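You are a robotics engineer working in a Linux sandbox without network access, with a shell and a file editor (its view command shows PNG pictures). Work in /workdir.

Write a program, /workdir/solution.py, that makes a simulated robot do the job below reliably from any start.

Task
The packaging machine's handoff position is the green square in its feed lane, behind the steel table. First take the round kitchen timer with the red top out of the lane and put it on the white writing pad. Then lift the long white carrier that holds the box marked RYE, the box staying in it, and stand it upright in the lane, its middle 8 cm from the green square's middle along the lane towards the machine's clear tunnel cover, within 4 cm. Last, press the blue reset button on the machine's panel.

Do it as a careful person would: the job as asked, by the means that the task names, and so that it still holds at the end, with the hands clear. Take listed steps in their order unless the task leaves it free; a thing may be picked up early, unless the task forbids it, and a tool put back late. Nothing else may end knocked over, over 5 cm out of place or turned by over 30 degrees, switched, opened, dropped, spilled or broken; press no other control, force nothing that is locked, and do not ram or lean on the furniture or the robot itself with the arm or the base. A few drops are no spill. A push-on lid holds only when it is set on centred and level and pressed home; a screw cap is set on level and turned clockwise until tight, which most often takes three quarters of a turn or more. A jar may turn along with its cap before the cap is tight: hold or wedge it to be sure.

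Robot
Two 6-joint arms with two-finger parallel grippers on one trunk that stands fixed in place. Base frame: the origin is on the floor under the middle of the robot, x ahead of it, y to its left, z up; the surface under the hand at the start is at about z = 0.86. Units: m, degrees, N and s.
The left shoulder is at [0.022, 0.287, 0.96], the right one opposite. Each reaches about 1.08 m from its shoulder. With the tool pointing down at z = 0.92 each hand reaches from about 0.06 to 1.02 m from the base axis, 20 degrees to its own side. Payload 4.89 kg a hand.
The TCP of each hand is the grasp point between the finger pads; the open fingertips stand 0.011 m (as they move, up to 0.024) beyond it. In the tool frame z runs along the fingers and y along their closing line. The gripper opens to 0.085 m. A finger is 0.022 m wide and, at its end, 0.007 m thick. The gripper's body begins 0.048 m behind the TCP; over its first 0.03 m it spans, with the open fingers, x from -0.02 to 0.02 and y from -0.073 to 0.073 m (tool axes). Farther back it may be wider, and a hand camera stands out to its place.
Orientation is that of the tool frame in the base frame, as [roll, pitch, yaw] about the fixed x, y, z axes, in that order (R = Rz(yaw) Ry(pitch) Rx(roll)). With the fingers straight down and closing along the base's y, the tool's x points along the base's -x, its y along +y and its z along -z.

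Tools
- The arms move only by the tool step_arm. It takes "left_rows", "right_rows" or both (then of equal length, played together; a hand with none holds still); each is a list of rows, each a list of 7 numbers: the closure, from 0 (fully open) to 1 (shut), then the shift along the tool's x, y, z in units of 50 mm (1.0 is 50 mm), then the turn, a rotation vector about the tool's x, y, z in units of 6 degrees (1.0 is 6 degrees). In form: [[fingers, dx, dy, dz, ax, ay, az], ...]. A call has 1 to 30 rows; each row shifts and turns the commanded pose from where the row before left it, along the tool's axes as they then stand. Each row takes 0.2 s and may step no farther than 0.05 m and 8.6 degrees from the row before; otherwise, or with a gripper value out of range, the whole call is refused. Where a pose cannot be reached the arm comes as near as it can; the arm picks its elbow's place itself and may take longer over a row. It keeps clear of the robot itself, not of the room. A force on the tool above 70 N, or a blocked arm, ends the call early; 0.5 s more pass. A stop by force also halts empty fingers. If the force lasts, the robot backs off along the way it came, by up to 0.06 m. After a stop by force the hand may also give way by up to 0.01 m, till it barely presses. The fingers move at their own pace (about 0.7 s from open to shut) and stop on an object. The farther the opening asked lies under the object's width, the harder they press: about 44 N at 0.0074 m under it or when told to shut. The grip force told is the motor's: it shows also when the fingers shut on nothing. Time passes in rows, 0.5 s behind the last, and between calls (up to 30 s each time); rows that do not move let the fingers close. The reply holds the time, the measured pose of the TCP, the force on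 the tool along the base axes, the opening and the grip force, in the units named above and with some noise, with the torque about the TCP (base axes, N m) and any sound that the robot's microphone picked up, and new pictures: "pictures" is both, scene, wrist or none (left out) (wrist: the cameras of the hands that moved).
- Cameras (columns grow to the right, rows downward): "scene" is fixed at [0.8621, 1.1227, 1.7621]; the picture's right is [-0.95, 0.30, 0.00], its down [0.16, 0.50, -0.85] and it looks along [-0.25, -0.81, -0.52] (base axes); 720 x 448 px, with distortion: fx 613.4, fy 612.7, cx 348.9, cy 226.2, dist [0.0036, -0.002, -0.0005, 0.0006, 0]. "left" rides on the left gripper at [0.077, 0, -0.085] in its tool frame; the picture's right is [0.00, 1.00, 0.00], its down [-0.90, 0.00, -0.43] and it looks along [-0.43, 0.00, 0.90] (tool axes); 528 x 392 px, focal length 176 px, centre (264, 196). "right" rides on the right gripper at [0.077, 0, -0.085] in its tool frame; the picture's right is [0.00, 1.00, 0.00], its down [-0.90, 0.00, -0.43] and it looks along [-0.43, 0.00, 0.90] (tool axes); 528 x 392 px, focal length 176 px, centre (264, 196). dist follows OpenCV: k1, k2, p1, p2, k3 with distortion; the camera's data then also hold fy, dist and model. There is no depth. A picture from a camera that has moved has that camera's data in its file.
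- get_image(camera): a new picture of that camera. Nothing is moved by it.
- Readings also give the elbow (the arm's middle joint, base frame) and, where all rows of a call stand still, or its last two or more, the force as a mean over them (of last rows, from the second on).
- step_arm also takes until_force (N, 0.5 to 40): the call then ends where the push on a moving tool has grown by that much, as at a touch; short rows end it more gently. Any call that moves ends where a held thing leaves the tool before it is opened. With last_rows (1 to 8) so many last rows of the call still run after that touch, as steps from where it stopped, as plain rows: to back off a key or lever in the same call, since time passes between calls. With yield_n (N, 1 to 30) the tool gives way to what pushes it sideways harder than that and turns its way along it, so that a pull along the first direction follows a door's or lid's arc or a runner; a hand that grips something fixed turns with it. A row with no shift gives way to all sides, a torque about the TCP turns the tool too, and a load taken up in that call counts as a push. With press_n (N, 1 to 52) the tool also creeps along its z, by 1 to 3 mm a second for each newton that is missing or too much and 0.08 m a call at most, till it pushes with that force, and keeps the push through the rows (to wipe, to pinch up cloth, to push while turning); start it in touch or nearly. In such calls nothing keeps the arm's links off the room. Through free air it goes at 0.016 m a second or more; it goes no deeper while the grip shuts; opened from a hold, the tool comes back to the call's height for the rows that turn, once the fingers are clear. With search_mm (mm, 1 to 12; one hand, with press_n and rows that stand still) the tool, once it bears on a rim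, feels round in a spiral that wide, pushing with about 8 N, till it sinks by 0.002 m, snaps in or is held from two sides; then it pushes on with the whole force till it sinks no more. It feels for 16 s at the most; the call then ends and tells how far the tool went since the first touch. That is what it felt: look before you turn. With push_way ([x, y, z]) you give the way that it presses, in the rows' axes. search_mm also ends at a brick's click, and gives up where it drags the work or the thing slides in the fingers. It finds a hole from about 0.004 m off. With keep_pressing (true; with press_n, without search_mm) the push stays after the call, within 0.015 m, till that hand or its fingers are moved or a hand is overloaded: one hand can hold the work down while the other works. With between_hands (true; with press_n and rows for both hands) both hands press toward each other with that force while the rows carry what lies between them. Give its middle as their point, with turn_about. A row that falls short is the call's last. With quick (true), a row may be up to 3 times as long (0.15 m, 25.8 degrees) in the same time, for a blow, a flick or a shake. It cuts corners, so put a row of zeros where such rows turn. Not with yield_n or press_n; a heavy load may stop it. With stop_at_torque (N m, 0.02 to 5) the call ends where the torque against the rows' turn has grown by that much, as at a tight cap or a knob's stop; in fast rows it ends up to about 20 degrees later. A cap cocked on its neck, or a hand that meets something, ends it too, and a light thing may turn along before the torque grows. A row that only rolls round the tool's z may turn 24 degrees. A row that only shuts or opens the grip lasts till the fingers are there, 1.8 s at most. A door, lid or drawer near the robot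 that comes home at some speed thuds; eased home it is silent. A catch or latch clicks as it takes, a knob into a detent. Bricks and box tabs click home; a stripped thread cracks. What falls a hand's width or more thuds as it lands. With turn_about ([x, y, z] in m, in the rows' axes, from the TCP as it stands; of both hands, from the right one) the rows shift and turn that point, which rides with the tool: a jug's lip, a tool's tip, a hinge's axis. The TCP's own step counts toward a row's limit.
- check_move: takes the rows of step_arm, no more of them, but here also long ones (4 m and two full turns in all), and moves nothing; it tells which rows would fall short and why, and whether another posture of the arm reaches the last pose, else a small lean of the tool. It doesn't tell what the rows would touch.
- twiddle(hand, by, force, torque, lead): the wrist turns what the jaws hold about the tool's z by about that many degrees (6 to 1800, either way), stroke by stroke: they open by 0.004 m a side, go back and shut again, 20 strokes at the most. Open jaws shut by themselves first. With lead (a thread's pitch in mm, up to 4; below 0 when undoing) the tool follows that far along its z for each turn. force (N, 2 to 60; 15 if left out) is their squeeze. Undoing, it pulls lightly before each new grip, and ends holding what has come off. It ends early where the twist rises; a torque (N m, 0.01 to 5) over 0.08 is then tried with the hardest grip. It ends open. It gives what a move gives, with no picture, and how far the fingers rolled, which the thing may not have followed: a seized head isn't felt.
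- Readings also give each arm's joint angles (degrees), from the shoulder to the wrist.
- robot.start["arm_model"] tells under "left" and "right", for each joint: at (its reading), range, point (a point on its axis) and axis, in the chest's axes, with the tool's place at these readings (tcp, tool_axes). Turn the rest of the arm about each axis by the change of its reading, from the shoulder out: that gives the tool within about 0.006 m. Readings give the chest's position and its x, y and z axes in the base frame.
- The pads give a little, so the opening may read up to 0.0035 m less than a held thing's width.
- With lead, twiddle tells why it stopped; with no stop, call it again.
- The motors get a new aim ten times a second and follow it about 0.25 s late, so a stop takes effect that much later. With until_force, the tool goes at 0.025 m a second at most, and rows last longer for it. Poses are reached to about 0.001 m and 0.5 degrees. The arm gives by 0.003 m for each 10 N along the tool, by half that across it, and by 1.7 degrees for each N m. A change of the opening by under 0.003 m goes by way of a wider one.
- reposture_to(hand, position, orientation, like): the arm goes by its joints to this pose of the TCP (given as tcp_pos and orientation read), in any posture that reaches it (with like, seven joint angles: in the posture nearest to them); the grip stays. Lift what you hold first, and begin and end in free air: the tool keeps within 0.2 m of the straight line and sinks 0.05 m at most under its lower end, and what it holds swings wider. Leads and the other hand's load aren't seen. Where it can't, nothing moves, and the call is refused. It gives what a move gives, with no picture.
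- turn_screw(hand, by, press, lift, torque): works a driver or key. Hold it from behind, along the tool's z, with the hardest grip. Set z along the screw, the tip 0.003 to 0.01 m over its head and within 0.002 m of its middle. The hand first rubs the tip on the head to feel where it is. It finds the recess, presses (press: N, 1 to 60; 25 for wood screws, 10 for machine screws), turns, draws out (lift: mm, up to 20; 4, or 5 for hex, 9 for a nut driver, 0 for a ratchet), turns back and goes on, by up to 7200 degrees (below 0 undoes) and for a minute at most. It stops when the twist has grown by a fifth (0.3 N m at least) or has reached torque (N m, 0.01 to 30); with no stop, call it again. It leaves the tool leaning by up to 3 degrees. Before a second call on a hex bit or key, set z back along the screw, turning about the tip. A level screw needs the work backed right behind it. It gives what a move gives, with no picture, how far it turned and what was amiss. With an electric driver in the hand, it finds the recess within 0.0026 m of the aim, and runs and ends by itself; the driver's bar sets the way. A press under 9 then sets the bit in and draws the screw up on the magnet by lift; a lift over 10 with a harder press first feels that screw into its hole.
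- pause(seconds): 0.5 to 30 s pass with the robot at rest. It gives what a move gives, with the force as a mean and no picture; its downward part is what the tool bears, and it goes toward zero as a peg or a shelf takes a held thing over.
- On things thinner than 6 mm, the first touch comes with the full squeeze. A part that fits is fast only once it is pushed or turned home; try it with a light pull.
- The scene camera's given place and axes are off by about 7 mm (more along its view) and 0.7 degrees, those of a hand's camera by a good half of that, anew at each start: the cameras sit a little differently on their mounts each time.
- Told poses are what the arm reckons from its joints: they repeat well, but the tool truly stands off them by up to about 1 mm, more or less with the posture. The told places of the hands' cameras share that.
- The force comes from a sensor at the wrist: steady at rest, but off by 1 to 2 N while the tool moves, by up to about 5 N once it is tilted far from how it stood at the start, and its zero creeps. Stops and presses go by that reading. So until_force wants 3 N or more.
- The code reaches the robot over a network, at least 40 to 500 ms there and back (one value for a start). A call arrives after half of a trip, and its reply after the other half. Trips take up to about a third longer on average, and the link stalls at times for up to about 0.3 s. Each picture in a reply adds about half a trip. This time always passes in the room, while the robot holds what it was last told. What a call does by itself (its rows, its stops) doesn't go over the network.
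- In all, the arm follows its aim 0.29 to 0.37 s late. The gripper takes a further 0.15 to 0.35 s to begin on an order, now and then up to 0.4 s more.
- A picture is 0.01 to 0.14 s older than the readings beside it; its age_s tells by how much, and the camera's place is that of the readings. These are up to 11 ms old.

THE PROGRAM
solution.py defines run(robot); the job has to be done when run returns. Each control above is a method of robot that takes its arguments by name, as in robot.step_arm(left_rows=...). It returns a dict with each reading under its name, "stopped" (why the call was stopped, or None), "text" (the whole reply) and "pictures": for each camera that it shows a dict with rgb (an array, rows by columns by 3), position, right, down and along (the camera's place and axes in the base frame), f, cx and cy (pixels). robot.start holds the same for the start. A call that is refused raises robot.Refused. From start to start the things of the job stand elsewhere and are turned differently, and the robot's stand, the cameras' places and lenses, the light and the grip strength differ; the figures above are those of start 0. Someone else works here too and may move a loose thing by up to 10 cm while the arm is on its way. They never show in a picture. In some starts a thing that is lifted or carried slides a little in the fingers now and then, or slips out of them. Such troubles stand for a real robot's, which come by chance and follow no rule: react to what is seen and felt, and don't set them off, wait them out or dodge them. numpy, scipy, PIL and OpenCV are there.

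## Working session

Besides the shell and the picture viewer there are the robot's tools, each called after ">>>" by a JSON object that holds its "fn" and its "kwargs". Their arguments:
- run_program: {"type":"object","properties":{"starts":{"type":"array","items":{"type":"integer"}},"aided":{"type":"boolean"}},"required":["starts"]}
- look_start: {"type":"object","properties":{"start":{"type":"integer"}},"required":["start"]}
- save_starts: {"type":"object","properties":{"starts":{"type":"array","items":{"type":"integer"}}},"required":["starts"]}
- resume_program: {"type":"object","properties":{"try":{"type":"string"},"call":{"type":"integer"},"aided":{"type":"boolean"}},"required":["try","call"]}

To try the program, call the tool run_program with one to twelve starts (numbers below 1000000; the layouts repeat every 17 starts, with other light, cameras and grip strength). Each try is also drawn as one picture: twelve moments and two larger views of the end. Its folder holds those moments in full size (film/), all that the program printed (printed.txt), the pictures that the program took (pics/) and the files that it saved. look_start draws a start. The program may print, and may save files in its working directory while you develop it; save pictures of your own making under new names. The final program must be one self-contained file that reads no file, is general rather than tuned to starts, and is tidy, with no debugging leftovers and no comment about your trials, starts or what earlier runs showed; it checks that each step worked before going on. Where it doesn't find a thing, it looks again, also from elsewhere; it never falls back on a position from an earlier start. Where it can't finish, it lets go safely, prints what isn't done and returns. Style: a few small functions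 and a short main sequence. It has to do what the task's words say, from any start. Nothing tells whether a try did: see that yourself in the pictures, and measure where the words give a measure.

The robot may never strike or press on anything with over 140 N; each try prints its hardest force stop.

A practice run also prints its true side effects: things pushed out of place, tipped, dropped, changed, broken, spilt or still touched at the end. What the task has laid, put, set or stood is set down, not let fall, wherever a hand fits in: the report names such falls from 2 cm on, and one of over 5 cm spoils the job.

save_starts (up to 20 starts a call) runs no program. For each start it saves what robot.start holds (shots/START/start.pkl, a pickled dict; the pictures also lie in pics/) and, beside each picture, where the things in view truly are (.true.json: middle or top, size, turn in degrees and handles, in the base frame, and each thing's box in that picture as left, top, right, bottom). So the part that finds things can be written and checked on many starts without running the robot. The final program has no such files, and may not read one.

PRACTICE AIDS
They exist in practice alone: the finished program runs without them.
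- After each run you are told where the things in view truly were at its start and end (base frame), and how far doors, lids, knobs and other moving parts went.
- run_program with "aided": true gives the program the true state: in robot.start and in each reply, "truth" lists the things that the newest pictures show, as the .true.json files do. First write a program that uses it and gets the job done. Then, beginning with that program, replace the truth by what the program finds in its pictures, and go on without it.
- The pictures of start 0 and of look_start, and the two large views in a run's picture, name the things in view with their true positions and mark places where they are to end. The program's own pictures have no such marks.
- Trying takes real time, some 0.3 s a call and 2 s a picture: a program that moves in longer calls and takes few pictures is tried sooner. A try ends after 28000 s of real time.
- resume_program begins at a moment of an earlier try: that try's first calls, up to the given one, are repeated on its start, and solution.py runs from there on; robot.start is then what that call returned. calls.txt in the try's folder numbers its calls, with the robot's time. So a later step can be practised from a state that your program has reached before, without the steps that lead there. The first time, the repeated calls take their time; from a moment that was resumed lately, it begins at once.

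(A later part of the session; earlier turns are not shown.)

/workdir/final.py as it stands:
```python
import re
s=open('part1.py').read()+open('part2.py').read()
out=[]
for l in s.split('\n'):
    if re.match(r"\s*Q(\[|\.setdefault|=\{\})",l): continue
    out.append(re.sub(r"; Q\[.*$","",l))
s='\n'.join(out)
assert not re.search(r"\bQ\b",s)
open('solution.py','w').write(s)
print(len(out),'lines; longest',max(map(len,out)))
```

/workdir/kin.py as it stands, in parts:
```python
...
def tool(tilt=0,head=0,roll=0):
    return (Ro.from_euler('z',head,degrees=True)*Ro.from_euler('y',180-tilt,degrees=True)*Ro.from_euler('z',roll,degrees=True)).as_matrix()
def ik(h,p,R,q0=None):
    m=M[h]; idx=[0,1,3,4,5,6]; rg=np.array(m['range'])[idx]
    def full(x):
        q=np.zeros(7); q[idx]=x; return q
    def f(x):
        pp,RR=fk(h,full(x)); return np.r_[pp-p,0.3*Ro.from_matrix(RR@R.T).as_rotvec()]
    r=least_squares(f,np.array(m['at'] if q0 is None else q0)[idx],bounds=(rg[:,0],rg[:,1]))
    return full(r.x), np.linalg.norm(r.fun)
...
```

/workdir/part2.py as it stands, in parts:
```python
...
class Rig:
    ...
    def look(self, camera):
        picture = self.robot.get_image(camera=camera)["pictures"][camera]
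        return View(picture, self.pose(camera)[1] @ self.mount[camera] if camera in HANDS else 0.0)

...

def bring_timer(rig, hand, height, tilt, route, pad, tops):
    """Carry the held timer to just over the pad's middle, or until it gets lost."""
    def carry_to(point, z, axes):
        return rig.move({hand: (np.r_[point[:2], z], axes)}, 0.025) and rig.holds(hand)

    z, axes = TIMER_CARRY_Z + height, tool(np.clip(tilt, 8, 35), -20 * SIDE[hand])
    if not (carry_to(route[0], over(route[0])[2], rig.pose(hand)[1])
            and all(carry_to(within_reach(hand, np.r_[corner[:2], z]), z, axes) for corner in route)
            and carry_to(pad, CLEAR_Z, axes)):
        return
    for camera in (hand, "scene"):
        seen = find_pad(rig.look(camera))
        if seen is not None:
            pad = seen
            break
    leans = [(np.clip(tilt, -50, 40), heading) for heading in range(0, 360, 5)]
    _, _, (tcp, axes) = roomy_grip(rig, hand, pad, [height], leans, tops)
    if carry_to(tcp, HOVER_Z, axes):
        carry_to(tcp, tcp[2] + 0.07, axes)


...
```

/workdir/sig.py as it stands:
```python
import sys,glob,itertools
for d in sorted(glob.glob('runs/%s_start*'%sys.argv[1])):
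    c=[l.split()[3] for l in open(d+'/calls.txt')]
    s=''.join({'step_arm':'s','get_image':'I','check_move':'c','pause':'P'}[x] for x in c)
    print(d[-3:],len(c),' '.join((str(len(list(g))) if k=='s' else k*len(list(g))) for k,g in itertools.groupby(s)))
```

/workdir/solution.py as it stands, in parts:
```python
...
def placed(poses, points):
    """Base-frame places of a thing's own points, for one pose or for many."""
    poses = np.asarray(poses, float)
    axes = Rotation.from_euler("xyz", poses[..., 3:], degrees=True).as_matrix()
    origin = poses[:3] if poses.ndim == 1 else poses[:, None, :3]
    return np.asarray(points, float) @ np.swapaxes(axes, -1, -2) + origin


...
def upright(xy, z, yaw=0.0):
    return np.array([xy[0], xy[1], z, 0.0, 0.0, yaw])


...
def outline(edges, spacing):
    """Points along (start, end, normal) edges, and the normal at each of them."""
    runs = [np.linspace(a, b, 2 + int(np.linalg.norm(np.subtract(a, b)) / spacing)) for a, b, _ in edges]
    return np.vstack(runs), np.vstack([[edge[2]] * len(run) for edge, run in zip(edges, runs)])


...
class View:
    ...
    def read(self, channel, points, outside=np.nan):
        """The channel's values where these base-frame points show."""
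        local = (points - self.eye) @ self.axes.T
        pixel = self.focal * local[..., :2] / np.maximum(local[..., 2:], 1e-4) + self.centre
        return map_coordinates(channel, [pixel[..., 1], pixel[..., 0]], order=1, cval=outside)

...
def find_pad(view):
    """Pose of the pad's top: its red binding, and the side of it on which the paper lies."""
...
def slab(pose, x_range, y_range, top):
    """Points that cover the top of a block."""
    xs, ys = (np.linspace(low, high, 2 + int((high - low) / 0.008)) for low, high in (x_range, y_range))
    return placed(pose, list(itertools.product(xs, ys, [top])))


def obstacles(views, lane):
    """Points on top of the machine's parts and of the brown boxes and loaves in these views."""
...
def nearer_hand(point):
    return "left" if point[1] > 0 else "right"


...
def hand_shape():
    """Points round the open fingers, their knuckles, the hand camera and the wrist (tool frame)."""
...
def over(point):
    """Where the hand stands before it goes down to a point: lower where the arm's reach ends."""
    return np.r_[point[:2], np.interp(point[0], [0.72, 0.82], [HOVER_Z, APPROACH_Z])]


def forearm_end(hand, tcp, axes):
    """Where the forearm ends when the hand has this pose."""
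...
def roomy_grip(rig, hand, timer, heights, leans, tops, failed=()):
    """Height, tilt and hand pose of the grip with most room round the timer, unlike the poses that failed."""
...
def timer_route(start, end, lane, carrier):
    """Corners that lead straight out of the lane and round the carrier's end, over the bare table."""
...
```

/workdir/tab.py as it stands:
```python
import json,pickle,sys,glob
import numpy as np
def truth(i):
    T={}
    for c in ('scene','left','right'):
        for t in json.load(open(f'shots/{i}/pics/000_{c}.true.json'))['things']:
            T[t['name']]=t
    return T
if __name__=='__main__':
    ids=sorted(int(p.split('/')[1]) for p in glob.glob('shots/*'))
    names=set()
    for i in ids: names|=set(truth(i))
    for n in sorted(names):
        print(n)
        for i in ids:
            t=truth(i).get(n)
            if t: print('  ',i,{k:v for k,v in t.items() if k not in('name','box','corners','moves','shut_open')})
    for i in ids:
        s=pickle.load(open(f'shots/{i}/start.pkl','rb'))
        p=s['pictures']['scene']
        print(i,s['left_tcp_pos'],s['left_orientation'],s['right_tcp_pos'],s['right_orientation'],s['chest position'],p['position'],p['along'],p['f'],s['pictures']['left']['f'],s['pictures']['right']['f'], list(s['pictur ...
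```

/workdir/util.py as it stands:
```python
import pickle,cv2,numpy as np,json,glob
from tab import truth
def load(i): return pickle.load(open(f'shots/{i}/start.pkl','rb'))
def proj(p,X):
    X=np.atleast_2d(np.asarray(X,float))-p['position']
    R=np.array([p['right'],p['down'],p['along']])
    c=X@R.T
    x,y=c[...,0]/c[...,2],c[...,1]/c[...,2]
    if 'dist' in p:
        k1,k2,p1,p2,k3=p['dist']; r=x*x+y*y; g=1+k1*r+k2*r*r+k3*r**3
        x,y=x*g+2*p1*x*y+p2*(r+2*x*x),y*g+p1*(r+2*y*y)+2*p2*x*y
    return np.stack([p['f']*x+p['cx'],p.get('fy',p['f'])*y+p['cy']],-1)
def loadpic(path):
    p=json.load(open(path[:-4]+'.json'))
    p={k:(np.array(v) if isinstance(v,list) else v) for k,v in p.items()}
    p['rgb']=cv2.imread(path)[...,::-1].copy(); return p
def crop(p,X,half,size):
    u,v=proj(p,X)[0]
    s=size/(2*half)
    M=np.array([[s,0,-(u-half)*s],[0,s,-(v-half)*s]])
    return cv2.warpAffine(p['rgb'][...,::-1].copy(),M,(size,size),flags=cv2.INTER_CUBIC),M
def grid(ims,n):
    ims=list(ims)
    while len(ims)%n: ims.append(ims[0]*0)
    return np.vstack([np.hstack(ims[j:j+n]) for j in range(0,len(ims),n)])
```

View /workdir/runs/042_start336/film.png

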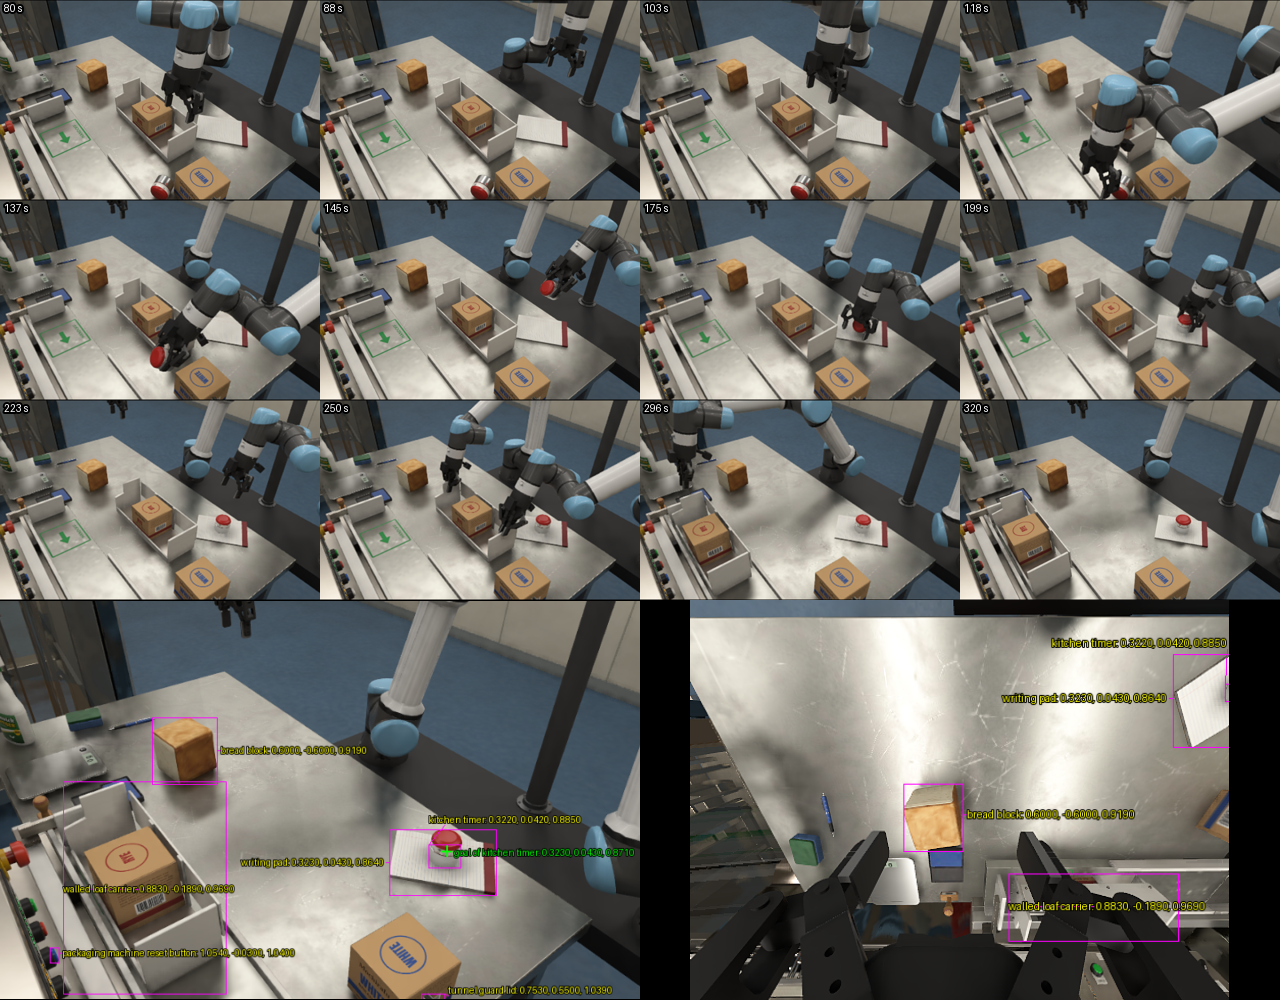

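```bash
cd /workdir && python3 final.py && cat > lz3.py <<'E'
from kin import *
import solution as N, sol_039 as O, collections
from multiprocessing import Pool
from scipy.spatial import cKDTree
class Rg:
    def reaches(s,h,goal,z):
        q=None; R0=N.tool(15); w=Ro.from_matrix(R0.T@goal[1]).as_rotvec()
        for f in (0.33,0.66,1): q,e=ik(h,goal[0],R0@Ro.from_rotvec(w*f).as_matrix(),q)
        return e<2e-3 and ik(h,np.r_[goal[0][:2],z],goal[1],q)[1]<2e-3
def one(k):
    rng=np.random.default_rng(k); s=k%17; D={}
    for f in sorted(glob.glob(f'shots/{s}/pics/*.true.json')):
        T=json.load(open(f)); T=T if isinstance(T,list) else T.get('things',T)
        for t in T: D[t['name']]=t
    lane=N.upright(D['packaging machine handoff position']['top'],0.9); c=D['walled loaf carrier']; carrier=N.upright(c['centre'],0.86,c['yaw'])
    w=D['small white bread box']; white=N.upright(w['centre'],0.86,w['yaw']); pad=N.upright(D['writing pad']['centre'],0.868)
    walls=[N.slab(carrier,*zip(-N.CARRIER_HALF,N.CARRIER_HALF),0.12),N.placed(carrier,N.outline(N.CARRIER_RIMS,0.005)[0]),N.slab(white,(-.055,.055),(-.055,.055),0.115)]
    t0=np.array(D['kitchen timer']['centre']); route=[r[:2] for r in N.timer_route(t0,pad,lane,carrier)]+[pad[:2]]
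    tr=cKDTree(np.vstack(walls)[:,:2])
    while True:
        i=rng.integers(len(route)-1); p=route[i]+(route[i+1]-route[i])*rng.uniform()+rng.normal(0,0.025,2)
        if tr.query(p)[0]>0.042 and not 0.74<p[0]<0.81 and p[0]<0.93 and (p[0]<0.78 or p[1]>lane[1]-0.11): break
    yaw=rng.uniform(0,360); z=0.931 if p[0]>0.78 else 0.895
    timer=np.r_[N.placed(N.upright(p,z,yaw),[-0.03,0,0]),0,90,yaw]; h=N.nearer_hand(timer); out=[]
    alltops=np.vstack([N.obstacles([],lane),*walls])
    for m in (O,N):
        tops=np.vstack([m.obstacles([],lane),*walls])
        try: hh,tilt,(tcp,ax)=m.roomy_grip(Rg(),h,timer,*m.LYING_GRIPS,tops)
        except m.Trouble: out.append(('none',0,0)); continue
        sw=tcp+N.hand_shape()@ax.T+np.arange(0,.13,.01)[:,None,None]*N.UP
        room=cKDTree(tops[tops[:,2]>tcp[2]-0.018]).query(sw)[0].min()
        arm=cKDTree(alltops).query(N.forearm_end(h,tcp,ax)+np.linspace(N.over(tcp)-tcp,0,6))[0].min()
        out.append(('arm' if arm<0.066 else 'blocked' if room<0.007 else 'free',hh,tilt))
    return k,np.round(p,2).tolist(),round(yaw),out
with Pool() as P: R=P.map(one,range(340))
print(collections.Counter((o[0][0],o[1][0]) for *_,o in R))
print(collections.Counter((o[1][1],o[1][2]) for *_,o in R))
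for r in R:
    if r[3][1][0]=='none' or (r[3][0][0]=='free' and r[3][1][0]!='free'): print(r)
E
time OMP_NUM_THREADS=1 python3 lz3.py
```

```text
814 lines; longest 117multiprocessing.pool.RemoteTraceback: 
"""
Traceback (most recent call last):
  File "/workdir/lz3.py", line 16, in one
    w=D['small white bread box']; white=N.upright(w['centre'],0.86,w['yaw']); pad=N.upright(D['writing pad']['centre'],0.868)
      ~^^^^^^^^^^^^^^^^^^^^^^^^^
KeyError: 'small white bread box'
"""

The above exception was the direct cause of the following exception:

Traceback (most recent call last):
  File "/workdir/lz3.py", line 35, in <module>
    with Pool() as P: R=P.map(one,range(340))
                        ~~~~~^^^^^^^^^^^^^^^^
KeyError: 'small white bread box'

real	0m3.415s
user	0m5.687s
sys	0m0.126s
```

```bash
cd /workdir && sed -i "s/w=D\['small white bread box'\]/w=D.get('small white bread box',{'centre':[0.62,lane[1]+0.486],'yaw':0})/" lz3.py && time OMP_NUM_THREADS=1 python3 lz3.py
```

```text
Counter({('free', 'free'): 279, ('blocked', 'blocked'): 53, ('blocked', 'free'): 8})
Counter({(0.03, -70): 53, (0.03, 90): 50, (0.03, 40): 48, (0.03, 55): 45, (0.03, 70): 36, (0.03, 115): 26, (0.03, -115): 21, (0.03, -90): 16, (0.03, -50): 12, (0.04, 90): 10, (0.04, 70): 6, (0.04, -115): 5, (0.04, -90): 3, (0.04, 55): 3, (0.04, 115): 2, (0.04, -70): 2, (0.04, -50): 1, (0.04, 40): 1})
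real	0m20.184s
user	0m39.154s
sys	0m0.104s
```

>>> {"fn": "run_program", "kwargs": {"starts": [340,341,342,343,344,345,346,347,348,349]}}

```text
start 340: the program ran to its end; ended at 134 s after 84 calls; force stops 0; side effects: none; picture: runs/043_start340/film.png
truly, at the start (base frame, m): kitchen timer middle [0.909, -0.264, 0.917], turned -173.0 degrees; writing pad middle [0.28, 0.215, 0.864], turned 8.0 degrees; walled loaf carrier middle [0.462, -0.151, 0.929], turned 0.0 degrees; packaging machine handoff position top [0.88, -0.22, 0.9], turned -90.0 degrees; packaging machine reset button middle [1.054, 0.02, 1.04], slid to -0.0 (shut 0.0, open 0.004); small rye bread box middle [0.467, -0.15, 0.92], turned -90.0 degrees; small white bread box middle [0.537, 0.21, 0.915], turned -92.0 degrees
truly, at the end (base frame, m): kitchen timer middle [0.279, 0.215, 0.885], turned -143.0 degrees; writing pad middle [0.28, 0.215, 0.864], turned 8.0 degrees; walled loaf carrier middle [0.878, -0.142, 0.969], turned 0.0 degrees; packaging machine reset button middle [1.054, 0.02, 1.04], slid to -0.0 (shut 0.0, open 0.004); bread block middle [0.6, -0.55, 0.919]; tunnel guard lid middle [0.753, 0.6, 1.039], turned to -0.0 degrees (shut 0.0, open 195.0)
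truly, parts that move: packaging machine reset button slides from 0 (shut) to 4 (open) mm: -0 at the start, -0 to 3.3 on the way, -0 at the end; tunnel guard lid turns from 0 (shut) to 195 (open) degrees: -0 at the start, -0 to -0 on the way, -0 at the end; tool drawer slides from 0 (shut) to 360 (open) mm: 0 at the start, 0 to 0 on the way, 0 at the end; dial turns from 0 (shut) to 355 (open) degrees: 0 at the start, 0 to 2.9 on the way, 1 at the end; packaging machine emergency stop slides from 0 (shut) to 8 (open) mm: 0 at the start, 0 to 0 on the way, 0 at the end; packaging machine start button slides from 0 (shut) to 4 (open) mm: -0 at the start, -0 to -0 on the way, -0 at the end; feed pusher slides from 0 (shut) to 1280 (open) mm: 0 at the start, 0 to 0 on the way, 0 at the end; packaging machine stop button slides from 0 (shut) to 4 (open) mm: -0 at the start, -0 to -0 on the way, -0 at the end

start 341: the program ran to its end; ended at 144 s after 82 calls; force stops 0; side effects: none; picture: runs/043_start341/film.png
truly, at the start (base frame, m): kitchen timer middle [0.915, -0.294, 0.917], turned -124.0 degrees; writing pad middle [0.303, 0.149, 0.864], turned 149.0 degrees; walled loaf carrier middle [0.545, -0.117, 0.929], turned 0.0 degrees; packaging machine handoff position top [0.88, -0.27, 0.9], turned -90.0 degrees; packaging machine reset button middle [1.054, -0.03, 1.04], slid to -0.0 (shut 0.0, open 0.004); small white bread box middle [0.62, 0.245, 0.915], turned -92.0 degrees; bread block middle [0.6, -0.6, 0.919]; small rye bread box middle [0.55, -0.115, 0.92], turned -90.0 degrees
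truly, at the end (base frame, m): kitchen timer middle [0.302, 0.149, 0.885], turned -100.0 degrees; writing pad middle [0.303, 0.149, 0.864], turned 149.0 degrees; walled loaf carrier middle [0.879, -0.19, 0.969], turned 0.0 degrees; packaging machine reset button middle [1.054, -0.03, 1.04], slid to -0.0 (shut 0.0, open 0.004); bread block middle [0.6, -0.6, 0.919]; tunnel guard lid middle [0.753, 0.55, 1.039], turned to -0.0 degrees (shut 0.0, open 195.0)
truly, parts that move: packaging machine reset button slides from 0 (shut) to 4 (open) mm: -0 at the start, -0 to 3.4 on the way, -0 at the end; tunnel guard lid turns from 0 (shut) to 195 (open) degrees: -0 at the start, -0 to -0 on the way, -0 at the end; tool drawer slides from 0 (shut) to 360 (open) mm: 0 at the start, 0 to 0 on the way, 0 at the end; dial turns from 0 (shut) to 355 (open) degrees: 0 at the start, 0 to 0.9 on the way, 0.9 at the end; packaging machine emergency stop slides from 0 (shut) to 8 (open) mm: 0 at the start, 0 to 0 on the way, 0 at the end; feed pusher slides from 0 (shut) to 1280 (open) mm: 0 at the start, 0 to 0 on the way, 0 at the end; packaging machine start button slides from 0 (shut) to 4 (open) mm: -0 at the start, -0 to -0 on the way, -0 at the end; packaging machine stop button slides from 0 (shut) to 4 (open) mm: -0 at the start, -0 to -0 on the way, -0 at the end

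start 342: the program ran to its end; ended at 125 s after 71 calls; force stops 0; side effects: none; picture: runs/043_start342/film.png
truly, at the start (base frame, m): kitchen timer middle [0.911, -0.39, 0.917], turned -118.0 degrees; writing pad middle [0.296, -0.054, 0.864], turned 102.0 degrees; walled loaf carrier middle [0.612, -0.251, 0.929], turned 0.0 degrees; packaging machine handoff position top [0.88, -0.32, 0.9], turned -90.0 degrees; packaging machine reset button middle [1.054, -0.08, 1.04], slid to -0.0 (shut 0.0, open 0.004); small rye bread box middle [0.617, -0.25, 0.92], turned -90.0 degrees
truly, at the end (base frame, m): kitchen timer middle [0.33, -0.041, 0.885], turned -97.0 degrees; writing pad middle [0.296, -0.054, 0.864], turned 102.0 degrees; walled loaf carrier middle [0.877, -0.24, 0.969], turned 0.0 degrees; packaging machine reset button middle [1.054, -0.08, 1.04], slid to -0.0 (shut 0.0, open 0.004); bread block middle [0.6, -0.65, 0.919]; tunnel guard lid middle [0.753, 0.5, 1.039], turned to -0.0 degrees (shut 0.0, open 195.0)
truly, parts that move: packaging machine reset button slides from 0 (shut) to 4 (open) mm: -0 at the start, -0 to 3.4 on the way, -0 at the end; tunnel guard lid turns from 0 (shut) to 195 (open) degrees: -0 at the start, -0 to -0 on the way, -0 at the end; tool drawer slides from 0 (shut) to 360 (open) mm: 0 at the start, 0 to 0 on the way, 0 at the end; dial turns from 0 (shut) to 355 (open) degrees: 0 at the start, 0 to 0 on the way, 0 at the end; packaging machine emergency stop slides from 0 (shut) to 8 (open) mm: 0 at the start, 0 to 0 on the way, 0 at the end; feed pusher slides from 0 (shut) to 1280 (open) mm: 0 at the start, 0 to 0 on the way, 0 at the end; packaging machine start button slides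 from 0 (shut) to 4 (open) mm: -0 at the start, -0 to -0 on the way, -0 at the end; packaging machine stop button slides from 0 (shut) to 4 (open) mm: -0 at the start, -0 to -0 on the way, -0 at the end

start 343: the program ran to its end; ended at 143 s after 78 calls; force stops 0; side effects: none; picture: runs/043_start343/film.png
truly, at the start (base frame, m): kitchen timer middle [0.909, -0.341, 0.917], turned 132.0 degrees; writing pad middle [0.322, -0.007, 0.864], turned -113.0 degrees; walled loaf carrier middle [0.545, -0.315, 0.929], turned 0.0 degrees; packaging machine handoff position top [0.88, -0.27, 0.9], turned -90.0 degrees; packaging machine reset button middle [1.054, -0.03, 1.04], slid to -0.0 (shut 0.0, open 0.004); small rye bread box middle [0.55, -0.313, 0.92], turned -90.0 degrees; small white bread box middle [0.62, 0.047, 0.915], turned -92.0 degrees
truly, at the end (base frame, m): kitchen timer middle [0.325, -0.006, 0.885], turned -161.0 degrees; writing pad middle [0.322, -0.007, 0.864], turned -113.0 degrees; walled loaf carrier middle [0.881, -0.189, 0.969], turned 1.0 degrees; packaging machine reset button middle [1.054, -0.03, 1.04], slid to -0.0 (shut 0.0, open 0.004); bread block middle [0.6, -0.6, 0.919]; tunnel guard lid middle [0.753, 0.55, 1.039], turned to -0.0 degrees (shut 0.0, open 195.0)
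truly, parts that move: packaging machine reset button slides from 0 (shut) to 4 (open) mm: -0 at the start, -0 to 3.3 on the way, -0 at the end; tunnel guard lid turns from 0 (shut) to 195 (open) degrees: -0 at the start, -0 to -0 on the way, -0 at the end; tool drawer slides from 0 (shut) to 360 (open) mm: 0 at the start, 0 to 0 on the way, 0 at the end; dial turns from 0 (shut) to 355 (open) degrees: 0 at the start, 0 to 0.2 on the way, 0.2 at the end; feed pusher slides from 0 (shut) to 1280 (open) mm: 0 at the start, 0 to 0 on the way, 0 at the end; packaging machine emergency stop slides from 0 (shut) to 8 (open) mm: 0 at the start, 0 to 0 on the way, 0 at the end; packaging machine start button slides from 0 (shut) to 4 (open) mm: -0 at the start, -0 to -0 on the way, -0 at the end; packaging machine stop button slides from 0 (shut) to 4 (open) mm: -0 at the start, -0 to -0 on the way, -0 at the end

start 344: the program ran to its end; ended at 188 s after 89 calls; force stops 0; side effects: none; picture: runs/043_start344/film.png
truly, at the start (base frame, m): kitchen timer middle [0.885, -0.289, 0.917], turned -48.0 degrees; writing pad middle [0.421, 0.165, 0.864], turned 31.0 degrees; walled loaf carrier middle [0.545, -0.272, 0.929], turned 0.0 degrees; packaging machine handoff position top [0.88, -0.27, 0.9], turned -90.0 degrees; packaging machine reset button middle [1.054, -0.03, 1.04], slid to -0.0 (shut 0.0, open 0.004); small rye bread box middle [0.55, -0.27, 0.92], turned -90.0 degrees; small white bread box middle [0.62, 0.09, 0.915], turned -92.0 degrees
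truly, at the end (base frame, m): kitchen timer middle [0.422, 0.164, 0.885], turned -12.0 degrees; writing pad middle [0.421, 0.165, 0.864], turned 31.0 degrees; walled loaf carrier middle [0.876, -0.191, 0.969], turned 0.0 degrees; packaging machine reset button middle [1.054, -0.03, 1.04], slid to -0.0 (shut 0.0, open 0.004); bread block middle [0.6, -0.6, 0.919]; tunnel guard lid middle [0.753, 0.55, 1.039], turned to -0.0 degrees (shut 0.0, open 195.0)
truly, parts that move: packaging machine reset button slides from 0 (shut) to 4 (open) mm: -0 at the start, -0 to 3.4 on the way, -0 at the end; tunnel guard lid turns from 0 (shut) to 195 (open) degrees: -0 at the start, -0 to -0 on the way, -0 at the end; dial turns from 0 (shut) to 355 (open) degrees: 0 at the start, 0 to 0 on the way, 0 at the end; packaging machine emergency stop slides from 0 (shut) to 8 (open) mm: 0 at the start, 0 to 0 on the way, 0 at the end; feed pusher slides from 0 (shut) to 1280 (open) mm: 0 at the start, 0 to 0 on the way, 0 at the end; packaging machine start button slides from 0 (shut) to 4 (open) mm: -0 at the start, -0 to -0 on the way, -0 at the end; packaging machine stop button slides from 0 (shut) to 4 (open) mm: -0 at the start, -0 to -0 on the way, -0 at the end; counter clear button slides from 0 (shut) to 4 (open) mm: -0 at the start, -0 to -0 on the way, -0 at the end

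start 345: the program ran to its end; ended at 130 s after 73 calls; force stops 0; side effects: none; picture: runs/043_start345/film.png
truly, at the start (base frame, m): kitchen timer middle [0.917, -0.248, 0.917], turned -19.0 degrees; writing pad middle [0.445, 0.08, 0.864], turned 8.0 degrees; walled loaf carrier middle [0.545, -0.243, 0.929], turned 0.0 degrees; packaging machine handoff position top [0.88, -0.22, 0.9], turned -90.0 degrees; packaging machine reset button middle [1.054, 0.02, 1.04], slid to -0.0 (shut 0.0, open 0.004); small rye bread box middle [0.55, -0.241, 0.92], turned -90.0 degrees; small white bread box middle [0.62, 0.119, 0.915], turned -92.0 degrees
truly, at the end (base frame, m): kitchen timer middle [0.442, 0.08, 0.885], turned -1.0 degrees; writing pad middle [0.445, 0.08, 0.864], turned 8.0 degrees; walled loaf carrier middle [0.878, -0.141, 0.969], turned 0.0 degrees; packaging machine reset button middle [1.054, 0.02, 1.04], slid to -0.0 (shut 0.0, open 0.004); bread block middle [0.6, -0.55, 0.919]; tunnel guard lid middle [0.753, 0.6, 1.039], turned to -0.0 degrees (shut 0.0, open 195.0)
truly, parts that move: packaging machine reset button slides from 0 (shut) to 4 (open) mm: -0 at the start, -0 to 3.4 on the way, -0 at the end; tunnel guard lid turns from 0 (shut) to 195 (open) degrees: -0 at the start, -0 to -0 on the way, -0 at the end; dial turns from 0 (shut) to 355 (open) degrees: 0 at the start, 0 to 0.2 on the way, 0.2 at the end; packaging machine emergency stop slides from 0 (shut) to 8 (open) mm: 0 at the start, 0 to 0 on the way, 0 at the end; feed pusher slides from 0 (shut) to 1280 (open) mm: 0 at the start, 0 to 0 on the way, 0 at the end; packaging machine start button slides from 0 (shut) to 4 (open) mm: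 -0 at the start, -0 to -0 on the way, -0 at the end; packaging machine stop button slides from 0 (shut) to 4 (open) mm: -0 at the start, -0 to -0 on the way, -0 at the end; counter clear button slides from 0 (shut) to 4 (open) mm: -0 at the start, -0 to -0 on the way, -0 at the end

start 346: the program ran to its end; ended at 126 s after 71 calls; force stops 0; side effects: none; picture: runs/043_start346/film.png
truly, at the start (base frame, m): kitchen timer middle [0.873, -0.218, 0.917], turned 16.0 degrees; writing pad middle [0.454, 0.077, 0.864], turned 8.0 degrees; walled loaf carrier middle [0.545, -0.255, 0.929], turned 0.0 degrees; packaging machine handoff position top [0.88, -0.27, 0.9], turned -90.0 degrees; packaging machine reset button middle [1.054, -0.03, 1.04], slid to -0.0 (shut 0.0, open 0.004); small white bread box middle [0.62, 0.106, 0.915], turned -92.0 degrees; small rye bread box middle [0.55, -0.254, 0.92], turned -90.0 degrees
truly, at the end (base frame, m): kitchen timer middle [0.454, 0.078, 0.885], turned 35.0 degrees; writing pad middle [0.454, 0.077, 0.864], turned 8.0 degrees; walled loaf carrier middle [0.879, -0.19, 0.969], turned 0.0 degrees; packaging machine handoff position top [0.88, -0.27, 0.9], turned -90.0 degrees; packaging machine reset button middle [1.054, -0.03, 1.04], slid to -0.0 (shut 0.0, open 0.004); bread block middle [0.6, -0.6, 0.919]; tunnel guard lid middle [0.753, 0.55, 1.039], turned to -0.0 degrees (shut 0.0, open 195.0)
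truly, parts that move: packaging machine reset button slides from 0 (shut) to 4 (open) mm: -0 at the start, -0 to 3.4 on the way, -0 at the end; tunnel guard lid turns from 0 (shut) to 195 (open) degrees: -0 at the start, -0 to -0 on the way, -0 at the end; dial turns from 0 (shut) to 355 (open) degrees: 0 at the start, 0 to 0.2 on the way, 0.2 at the end; packaging machine emergency stop slides from 0 (shut) to 8 (open) mm: 0 at the start, 0 to 0 on the way, 0 at the end; feed pusher slides from 0 (shut) to 1280 (open) mm: 0 at the start, 0 to 0 on the way, 0 at the end; packaging machine start button slides from 0 (shut) to 4 (open) mm: -0 at the start, -0 to -0 on the way, -0 at the end; packaging machine stop button slides from 0 (shut) to 4 (open) mm: -0 at the start, -0 to -0 on the way, -0 at the end; counter clear button slides from 0 (shut) to 4 (open) mm: -0 at the start, -0 to -0 on the way, -0 at the end

start 347: the program ran to its end; ended at 183 s after 107 calls; force stops 0; side effects: none; picture: runs/043_start347/film.png
truly, at the start (base frame, m): kitchen timer middle [0.847, -0.27, 0.917], turned -120.0 degrees; writing pad middle [0.356, 0.125, 0.864], turned -98.0 degrees; walled loaf carrier middle [0.545, -0.184, 0.929], turned 0.0 degrees; packaging machine handoff position top [0.88, -0.22, 0.9], turned -90.0 degrees; packaging machine reset button middle [1.054, 0.02, 1.04], slid to -0.0 (shut 0.0, open 0.004); small rye bread box middle [0.55, -0.182, 0.92], turned -90.0 degrees; small white bread box middle [0.62, 0.178, 0.915], turned -92.0 degrees; bread block middle [0.6, -0.55, 0.919]; dial middle [0.847, -0.27, 0.948], turned to 0.0 degrees (shut 0.0, open 355.0); feed pusher middle [0.913, -0.379, 0.949], slid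 to 0.0 (shut 0.0, open 1.28)
truly, at the end (base frame, m): kitchen timer middle [0.349, 0.131, 0.885], turned -61.0 degrees; writing pad middle [0.356, 0.125, 0.864], turned -98.0 degrees; walled loaf carrier middle [0.878, -0.142, 0.969], turned 0.0 degrees; packaging machine reset button middle [1.054, 0.02, 1.04], slid to -0.0 (shut 0.0, open 0.004); bread block middle [0.6, -0.55, 0.919]
truly, parts that move: packaging machine reset button slides from 0 (shut) to 4 (open) mm: -0 at the start, -0 to 3.3 on the way, -0 at the end; dial turns from 0 (shut) to 355 (open) degrees: 0 at the start, 0 to 0.4 on the way, 0.4 at the end; feed pusher slides from 0 (shut) to 1280 (open) mm: 0 at the start, 0 to 0 on the way, 0 at the end; tunnel guard lid turns from 0 (shut) to 195 (open) degrees: -0 at the start, -0 to -0 on the way, -0 at the end; tool drawer slides from 0 (shut) to 360 (open) mm: 0 at the start, 0 to 0 on the way, 0 at the end; packaging machine emergency stop slides from 0 (shut) to 8 (open) mm: 0 at the start, 0 to 0 on the way, 0 at the end; packaging machine start button slides from 0 (shut) to 4 (open) mm: -0 at the start, -0 to -0 on the way, -0 at the end; packaging machine stop button slides from 0 (shut) to 4 (open) mm: -0 at the start, -0 to -0 on the way, -0 at the end

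start 348: the program ran to its end; ended at 139 s after 71 calls; force stops 0; side effects: none; picture: runs/043_start348/film.png
truly, at the start (base frame, m): kitchen timer middle [0.864, -0.125, 0.917], turned -47.0 degrees; writing pad middle [0.367, 0.227, 0.864], turned -53.0 degrees; walled loaf carrier middle [0.631, -0.001, 0.929], turned 0.0 degrees; packaging machine handoff position top [0.88, -0.07, 0.9], turned -90.0 degrees; packaging machine reset button middle [1.054, 0.17, 1.04], slid to -0.0 (shut 0.0, open 0.004); small rye bread box middle [0.636, 0.0, 0.92], turned -90.0 degrees; bread block middle [0.6, -0.4, 0.919]
truly, at the end (base frame, m): kitchen timer middle [0.368, 0.229, 0.885], turned -19.0 degrees; writing pad middle [0.367, 0.227, 0.864], turned -53.0 degrees; walled loaf carrier middle [0.88, 0.009, 0.969], turned 0.0 degrees; packaging machine reset button middle [1.054, 0.17, 1.04], slid to -0.0 (shut 0.0, open 0.004); bread block middle [0.6, -0.4, 0.919]; tunnel guard lid middle [0.753, 0.75, 1.039], turned to -0.0 degrees (shut 0.0, open 195.0); pen middle [0.63, -0.71, 0.865], turned -6.0 degrees; small white bread box middle [0.706, 0.36, 0.915], turned -92.0 degrees; dial middle [0.368, 0.229, 0.916], turned to 0.3 degrees (shut 0.0, open 355.0)
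truly, parts that move: packaging machine reset button slides from 0 (shut) to 4 (open) mm: -0 at the start, -0 to 3.3 on the way, -0 at the end; tunnel guard lid turns from 0 (shut) to 195 (open) degrees: -0 at the start, -0 to -0 on the way, -0 at the end; tool drawer slides from 0 (shut) to 360 (open) mm: 0 at the start, 0 to 0 on the way, 0 at the end; dial turns from 0 (shut) to 355 (open) degrees: 0 at the start, 0 to 0.3 on the way, 0.3 at the end; feed pusher slides from 0 (shut) to 1280 (open) mm: 0 at the start, 0 to 0 on the way, 0 at the end; packaging machine emergency stop slides from 0 (shut) to 8 (open) mm: 0 at the start, 0 to 0 on the way, 0 at the end; packaging machine start button slides from 0 (shut) to 4 (open) mm: -0 at the start, -0 to -0 on the way, -0 at the end; packaging machine stop button slides from 0 (shut) to 4 (open) mm: -0 at the start, -0 to -0 on the way, -0 at the end

start 349: the program ran to its end; ended at 141 s after 71 calls; force stops 0; side effects: none; picture: runs/043_start349/film.png
truly, at the start (base frame, m): kitchen timer middle [0.898, -0.376, 0.917], turned -61.0 degrees; writing pad middle [0.33, 0.114, 0.864], turned -164.0 degrees; walled loaf carrier middle [0.456, -0.251, 0.929], turned 0.0 degrees; packaging machine handoff position top [0.88, -0.32, 0.9], turned -90.0 degrees; packaging machine reset button middle [1.054, -0.08, 1.04], slid to -0.0 (shut 0.0, open 0.004); small rye bread box middle [0.461, -0.25, 0.92], turned -90.0 degrees; small white bread box middle [0.531, 0.11, 0.915], turned -92.0 degrees
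truly, at the end (base frame, m): kitchen timer middle [0.331, 0.114, 0.885], turned -30.0 degrees; writing pad middle [0.33, 0.114, 0.864], turned -164.0 degrees; walled loaf carrier middle [0.88, -0.237, 0.969], turned 0.0 degrees; packaging machine reset button middle [1.054, -0.08, 1.04], slid to -0.0 (shut 0.0, open 0.004); bread block middle [0.6, -0.65, 0.919]; tunnel guard lid middle [0.753, 0.5, 1.039], turned to -0.0 degrees (shut 0.0, open 195.0)
truly, parts that move: packaging machine reset button slides from 0 (shut) to 4 (open) mm: -0 at the start, -0 to 3.4 on the way, -0 at the end; tunnel guard lid turns from 0 (shut) to 195 (open) degrees: -0 at the start, -0 to -0 on the way, -0 at the end; dial turns from 0 (shut) to 355 (open) degrees: 0 at the start, 0 to 0 on the way, -0 at the end; feed pusher slides from 0 (shut) to 1280 (open) mm: 0 at the start, 0 to 0 on the way, 0 at the end; packaging machine emergency stop slides from 0 (shut) to 8 (open) mm: 0 at the start, 0 to 0 on the way, 0 at the end; packaging machine start button slides from 0 (shut) to 4 (open) mm: -0 at the start, -0 to -0 on the way, -0 at the end; packaging machine stop button slides from 0 (shut) to 4 (open) mm: -0 at the start, -0 to -0 on the way, -0 at the end; counter clear button slides from 0 (shut) to 4 (open) mm: -0 at the start, -0 to -0 on the way, -0 at the end
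```

```bash
cd /workdir && cp solution.py sol_043.py && python3 sig.py 043; cat runs/043_*/printed.txt; ls runs/043_start342/pics | grep png | tr '\n' ' '; python3 - <<'E'
import cv2,numpy as np
from util import grid
ims=[]
for s in range(340,350):
    im=cv2.imread(f'runs/043_start{s}/film.png')[600:,:640]; im=cv2.resize(im,(480,300),interpolation=cv2.INTER_AREA); cv2.putText(im,str(s),(5,20),0,0.7,(255,255,255),2); ims.append(im)
cv2.imwrite('v/ends.png',grid(ims,3))
E
```

```text
340 84 1 I 1 II 1 II 1 I 1 I 1 I 1 I c 2 I 3 I 1 I 1 I c 2 I 7 I c 7 I 1 I 2 II 15 II 3 I 1 I 6
341 82 1 I 1 II 1 II 1 I 1 I 1 I 1 I c 2 I 3 I 1 I 1 I c 2 I 7 I c 7 I 1 I 2 II 13 II 3 I 1 I 6
342 71 1 I 1 II 1 II 1 I 1 I 1 I 1 I c 2 I 7 II c 7 I 1 I 2 II 13 II 3 I 1 I 6
343 78 1 I 1 II 1 II 1 I 1 I 1 I 1 I c 2 I 7 I c 7 I 1 I 2 II 1 II 18 II 3 I 1 I 6
344 89 1 I 1 II 1 II 1 I 1 I 1 I 1 I c 2 I 5 P 3 I 1 I 1 I c 2 I 7 I c 7 I 1 I 2 II 14 II 3 I 1 I 6
345 73 1 I 1 II 1 II 1 I 1 I 1 I 1 I c 2 I 7 I c 8 I 1 I 2 II 15 II 3 I 1 I 6
346 71 1 I 1 II 1 II 1 I 1 I 1 I 1 I c 2 I 7 I c 7 I 1 I 2 II 14 II 3 I 1 I 6
347 107 1 I 1 II 1 II 1 I 1 I 1 I 1 I c 2 I 2 P 3 I 1 I 1 I c 2 I 5 P 3 I 1 I 1 I c 3 I 7 II c 7 I 1 I 2 II 15 II 3 I 1 I 6
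348 71 1 I 1 II 1 II 1 I 1 I 1 I 1 I c 2 I 7 I c 8 I 1 I 2 II 13 II 3 I 1 I 6
349 71 1 I 1 II 1 II 1 I 1 I 1 I 1 I c 2 I 7 I c 8 I 1 I 2 II 13 II 3 I 1 I 6
000_left.png 000_right.png 000_scene.png 002_scene.png 004_right.png 005_scene.png 007_right.png 008_scene.png 010_right.png 012_right.png 015_right.png 017_right.png 022_right.png 033_right.png 034_scene.png 045_right.png 047_right.png 051_left.png 052_right.png 071_left.png 072_right.png 077_right.png 080_right.png 
```

View /workdir/runs/043_start342/film.png

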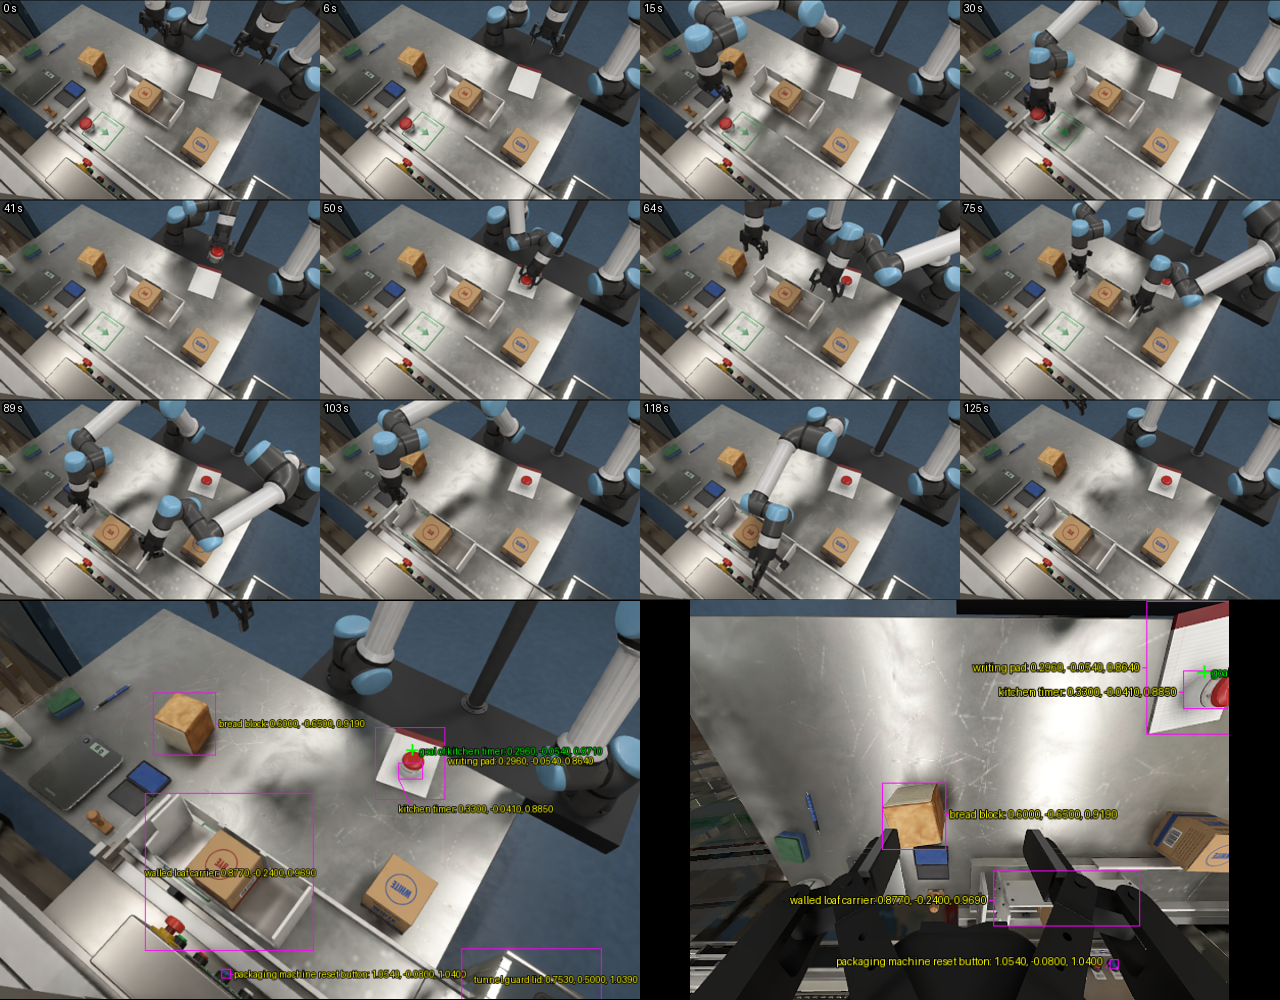

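View /workdir/v/ends.png

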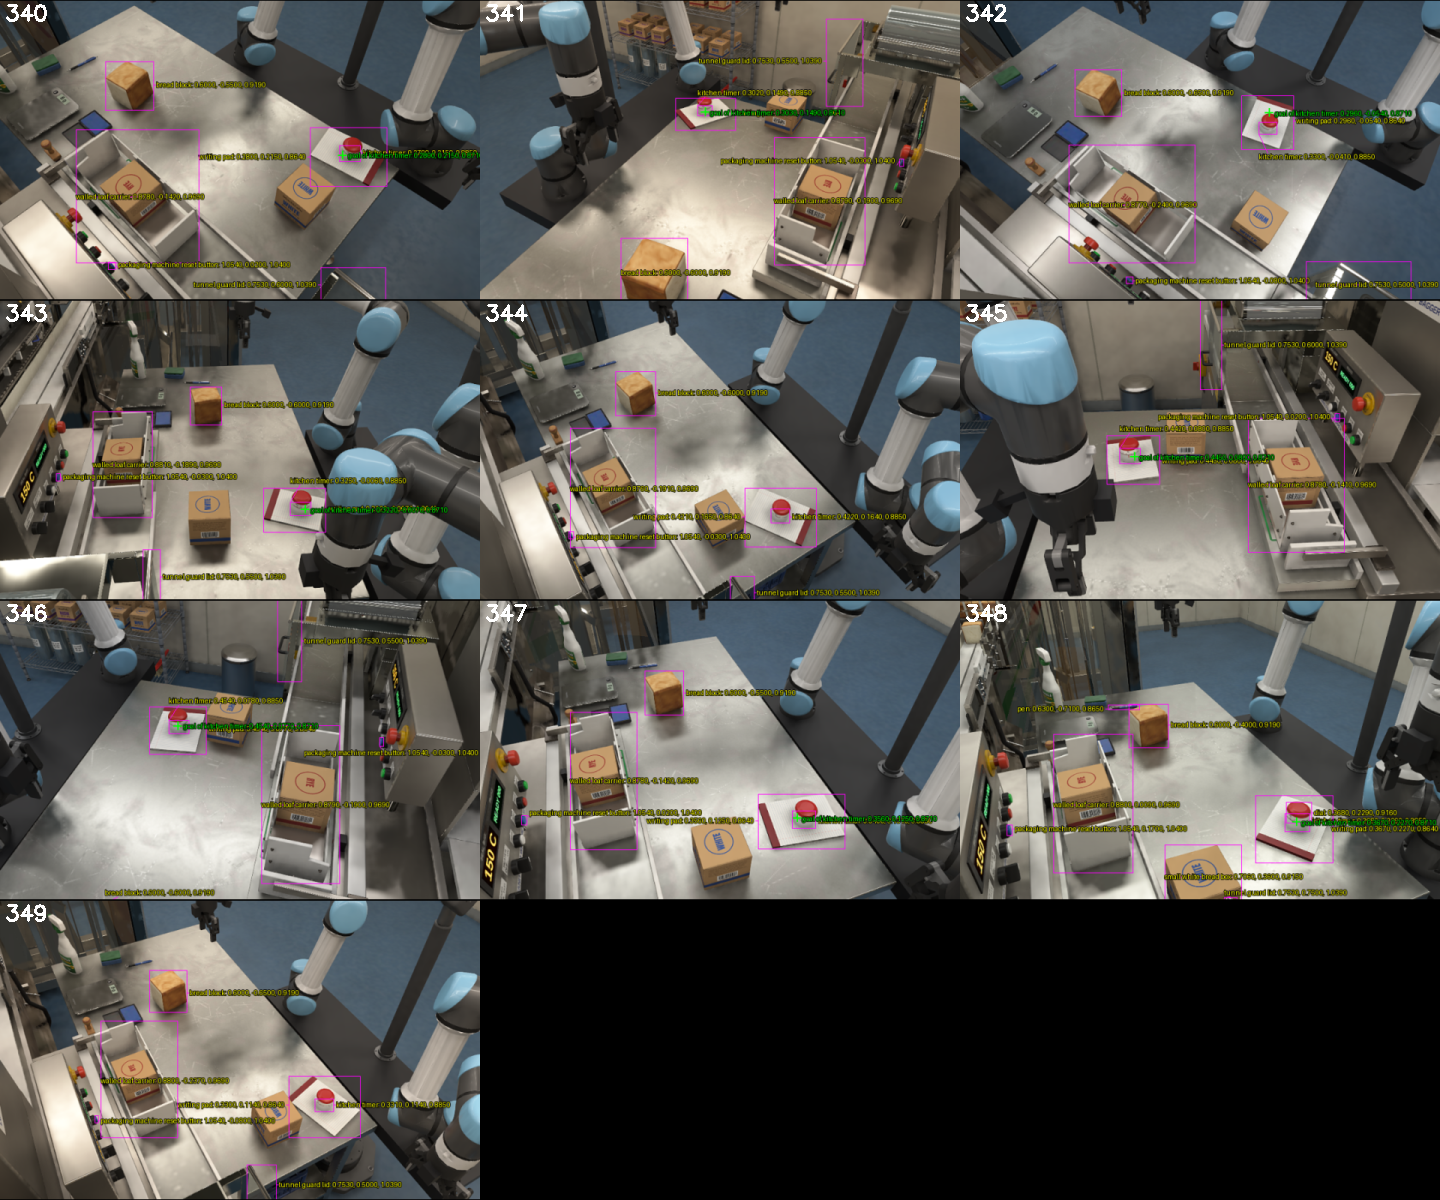

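```bash
cd /workdir && python3 - <<'E'
s=open('part2.py').read()
old='''    for camera in (hand, "scene"):
        seen = find_pad(rig.look(camera))
        if seen is not None:
            pad = seen
            break
'''
assert old in s
s=s.replace(old,'''    pad = pad_now(rig, hand, pad)
''')
s=s.replace('''def bring_timer(''','''def pad_now(rig, hand, pad):
    """Look whether the pad has been moved. The far scene camera counts only for a shift beyond its own error."""
    for camera, error in ((hand, 0.0), ("scene", 0.055)):
        seen = find_pad(rig.look(camera))
        if seen is not None and np.linalg.norm(seen[:2] - pad[:2]) >= error:
            return seen
    return pad


def bring_timer(''')
open('part2.py','w').write(s)
E
python3 final.py && diff sol_043.py solution.py; python3 -c "import solution"; cp solution.py sol_044.py
```

```text
819 lines; longest 117
589a590,598
> def pad_now(rig, hand, pad):
>     """Look whether the pad has been moved. The far scene camera counts only for a shift beyond its own error."""
>     for camera, error in ((hand, 0.0), ("scene", 0.055)):
>         seen = find_pad(rig.look(camera))
>         if seen is not None and np.linalg.norm(seen[:2] - pad[:2]) >= error:
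>             return seen
>     return pad
> 
> 
600,604c609
<     for camera in (hand, "scene"):
<         seen = find_pad(rig.look(camera))
<         if seen is not None:
<             pad = seen
<             break
---
>     pad = pad_now(rig, hand, pad)
```

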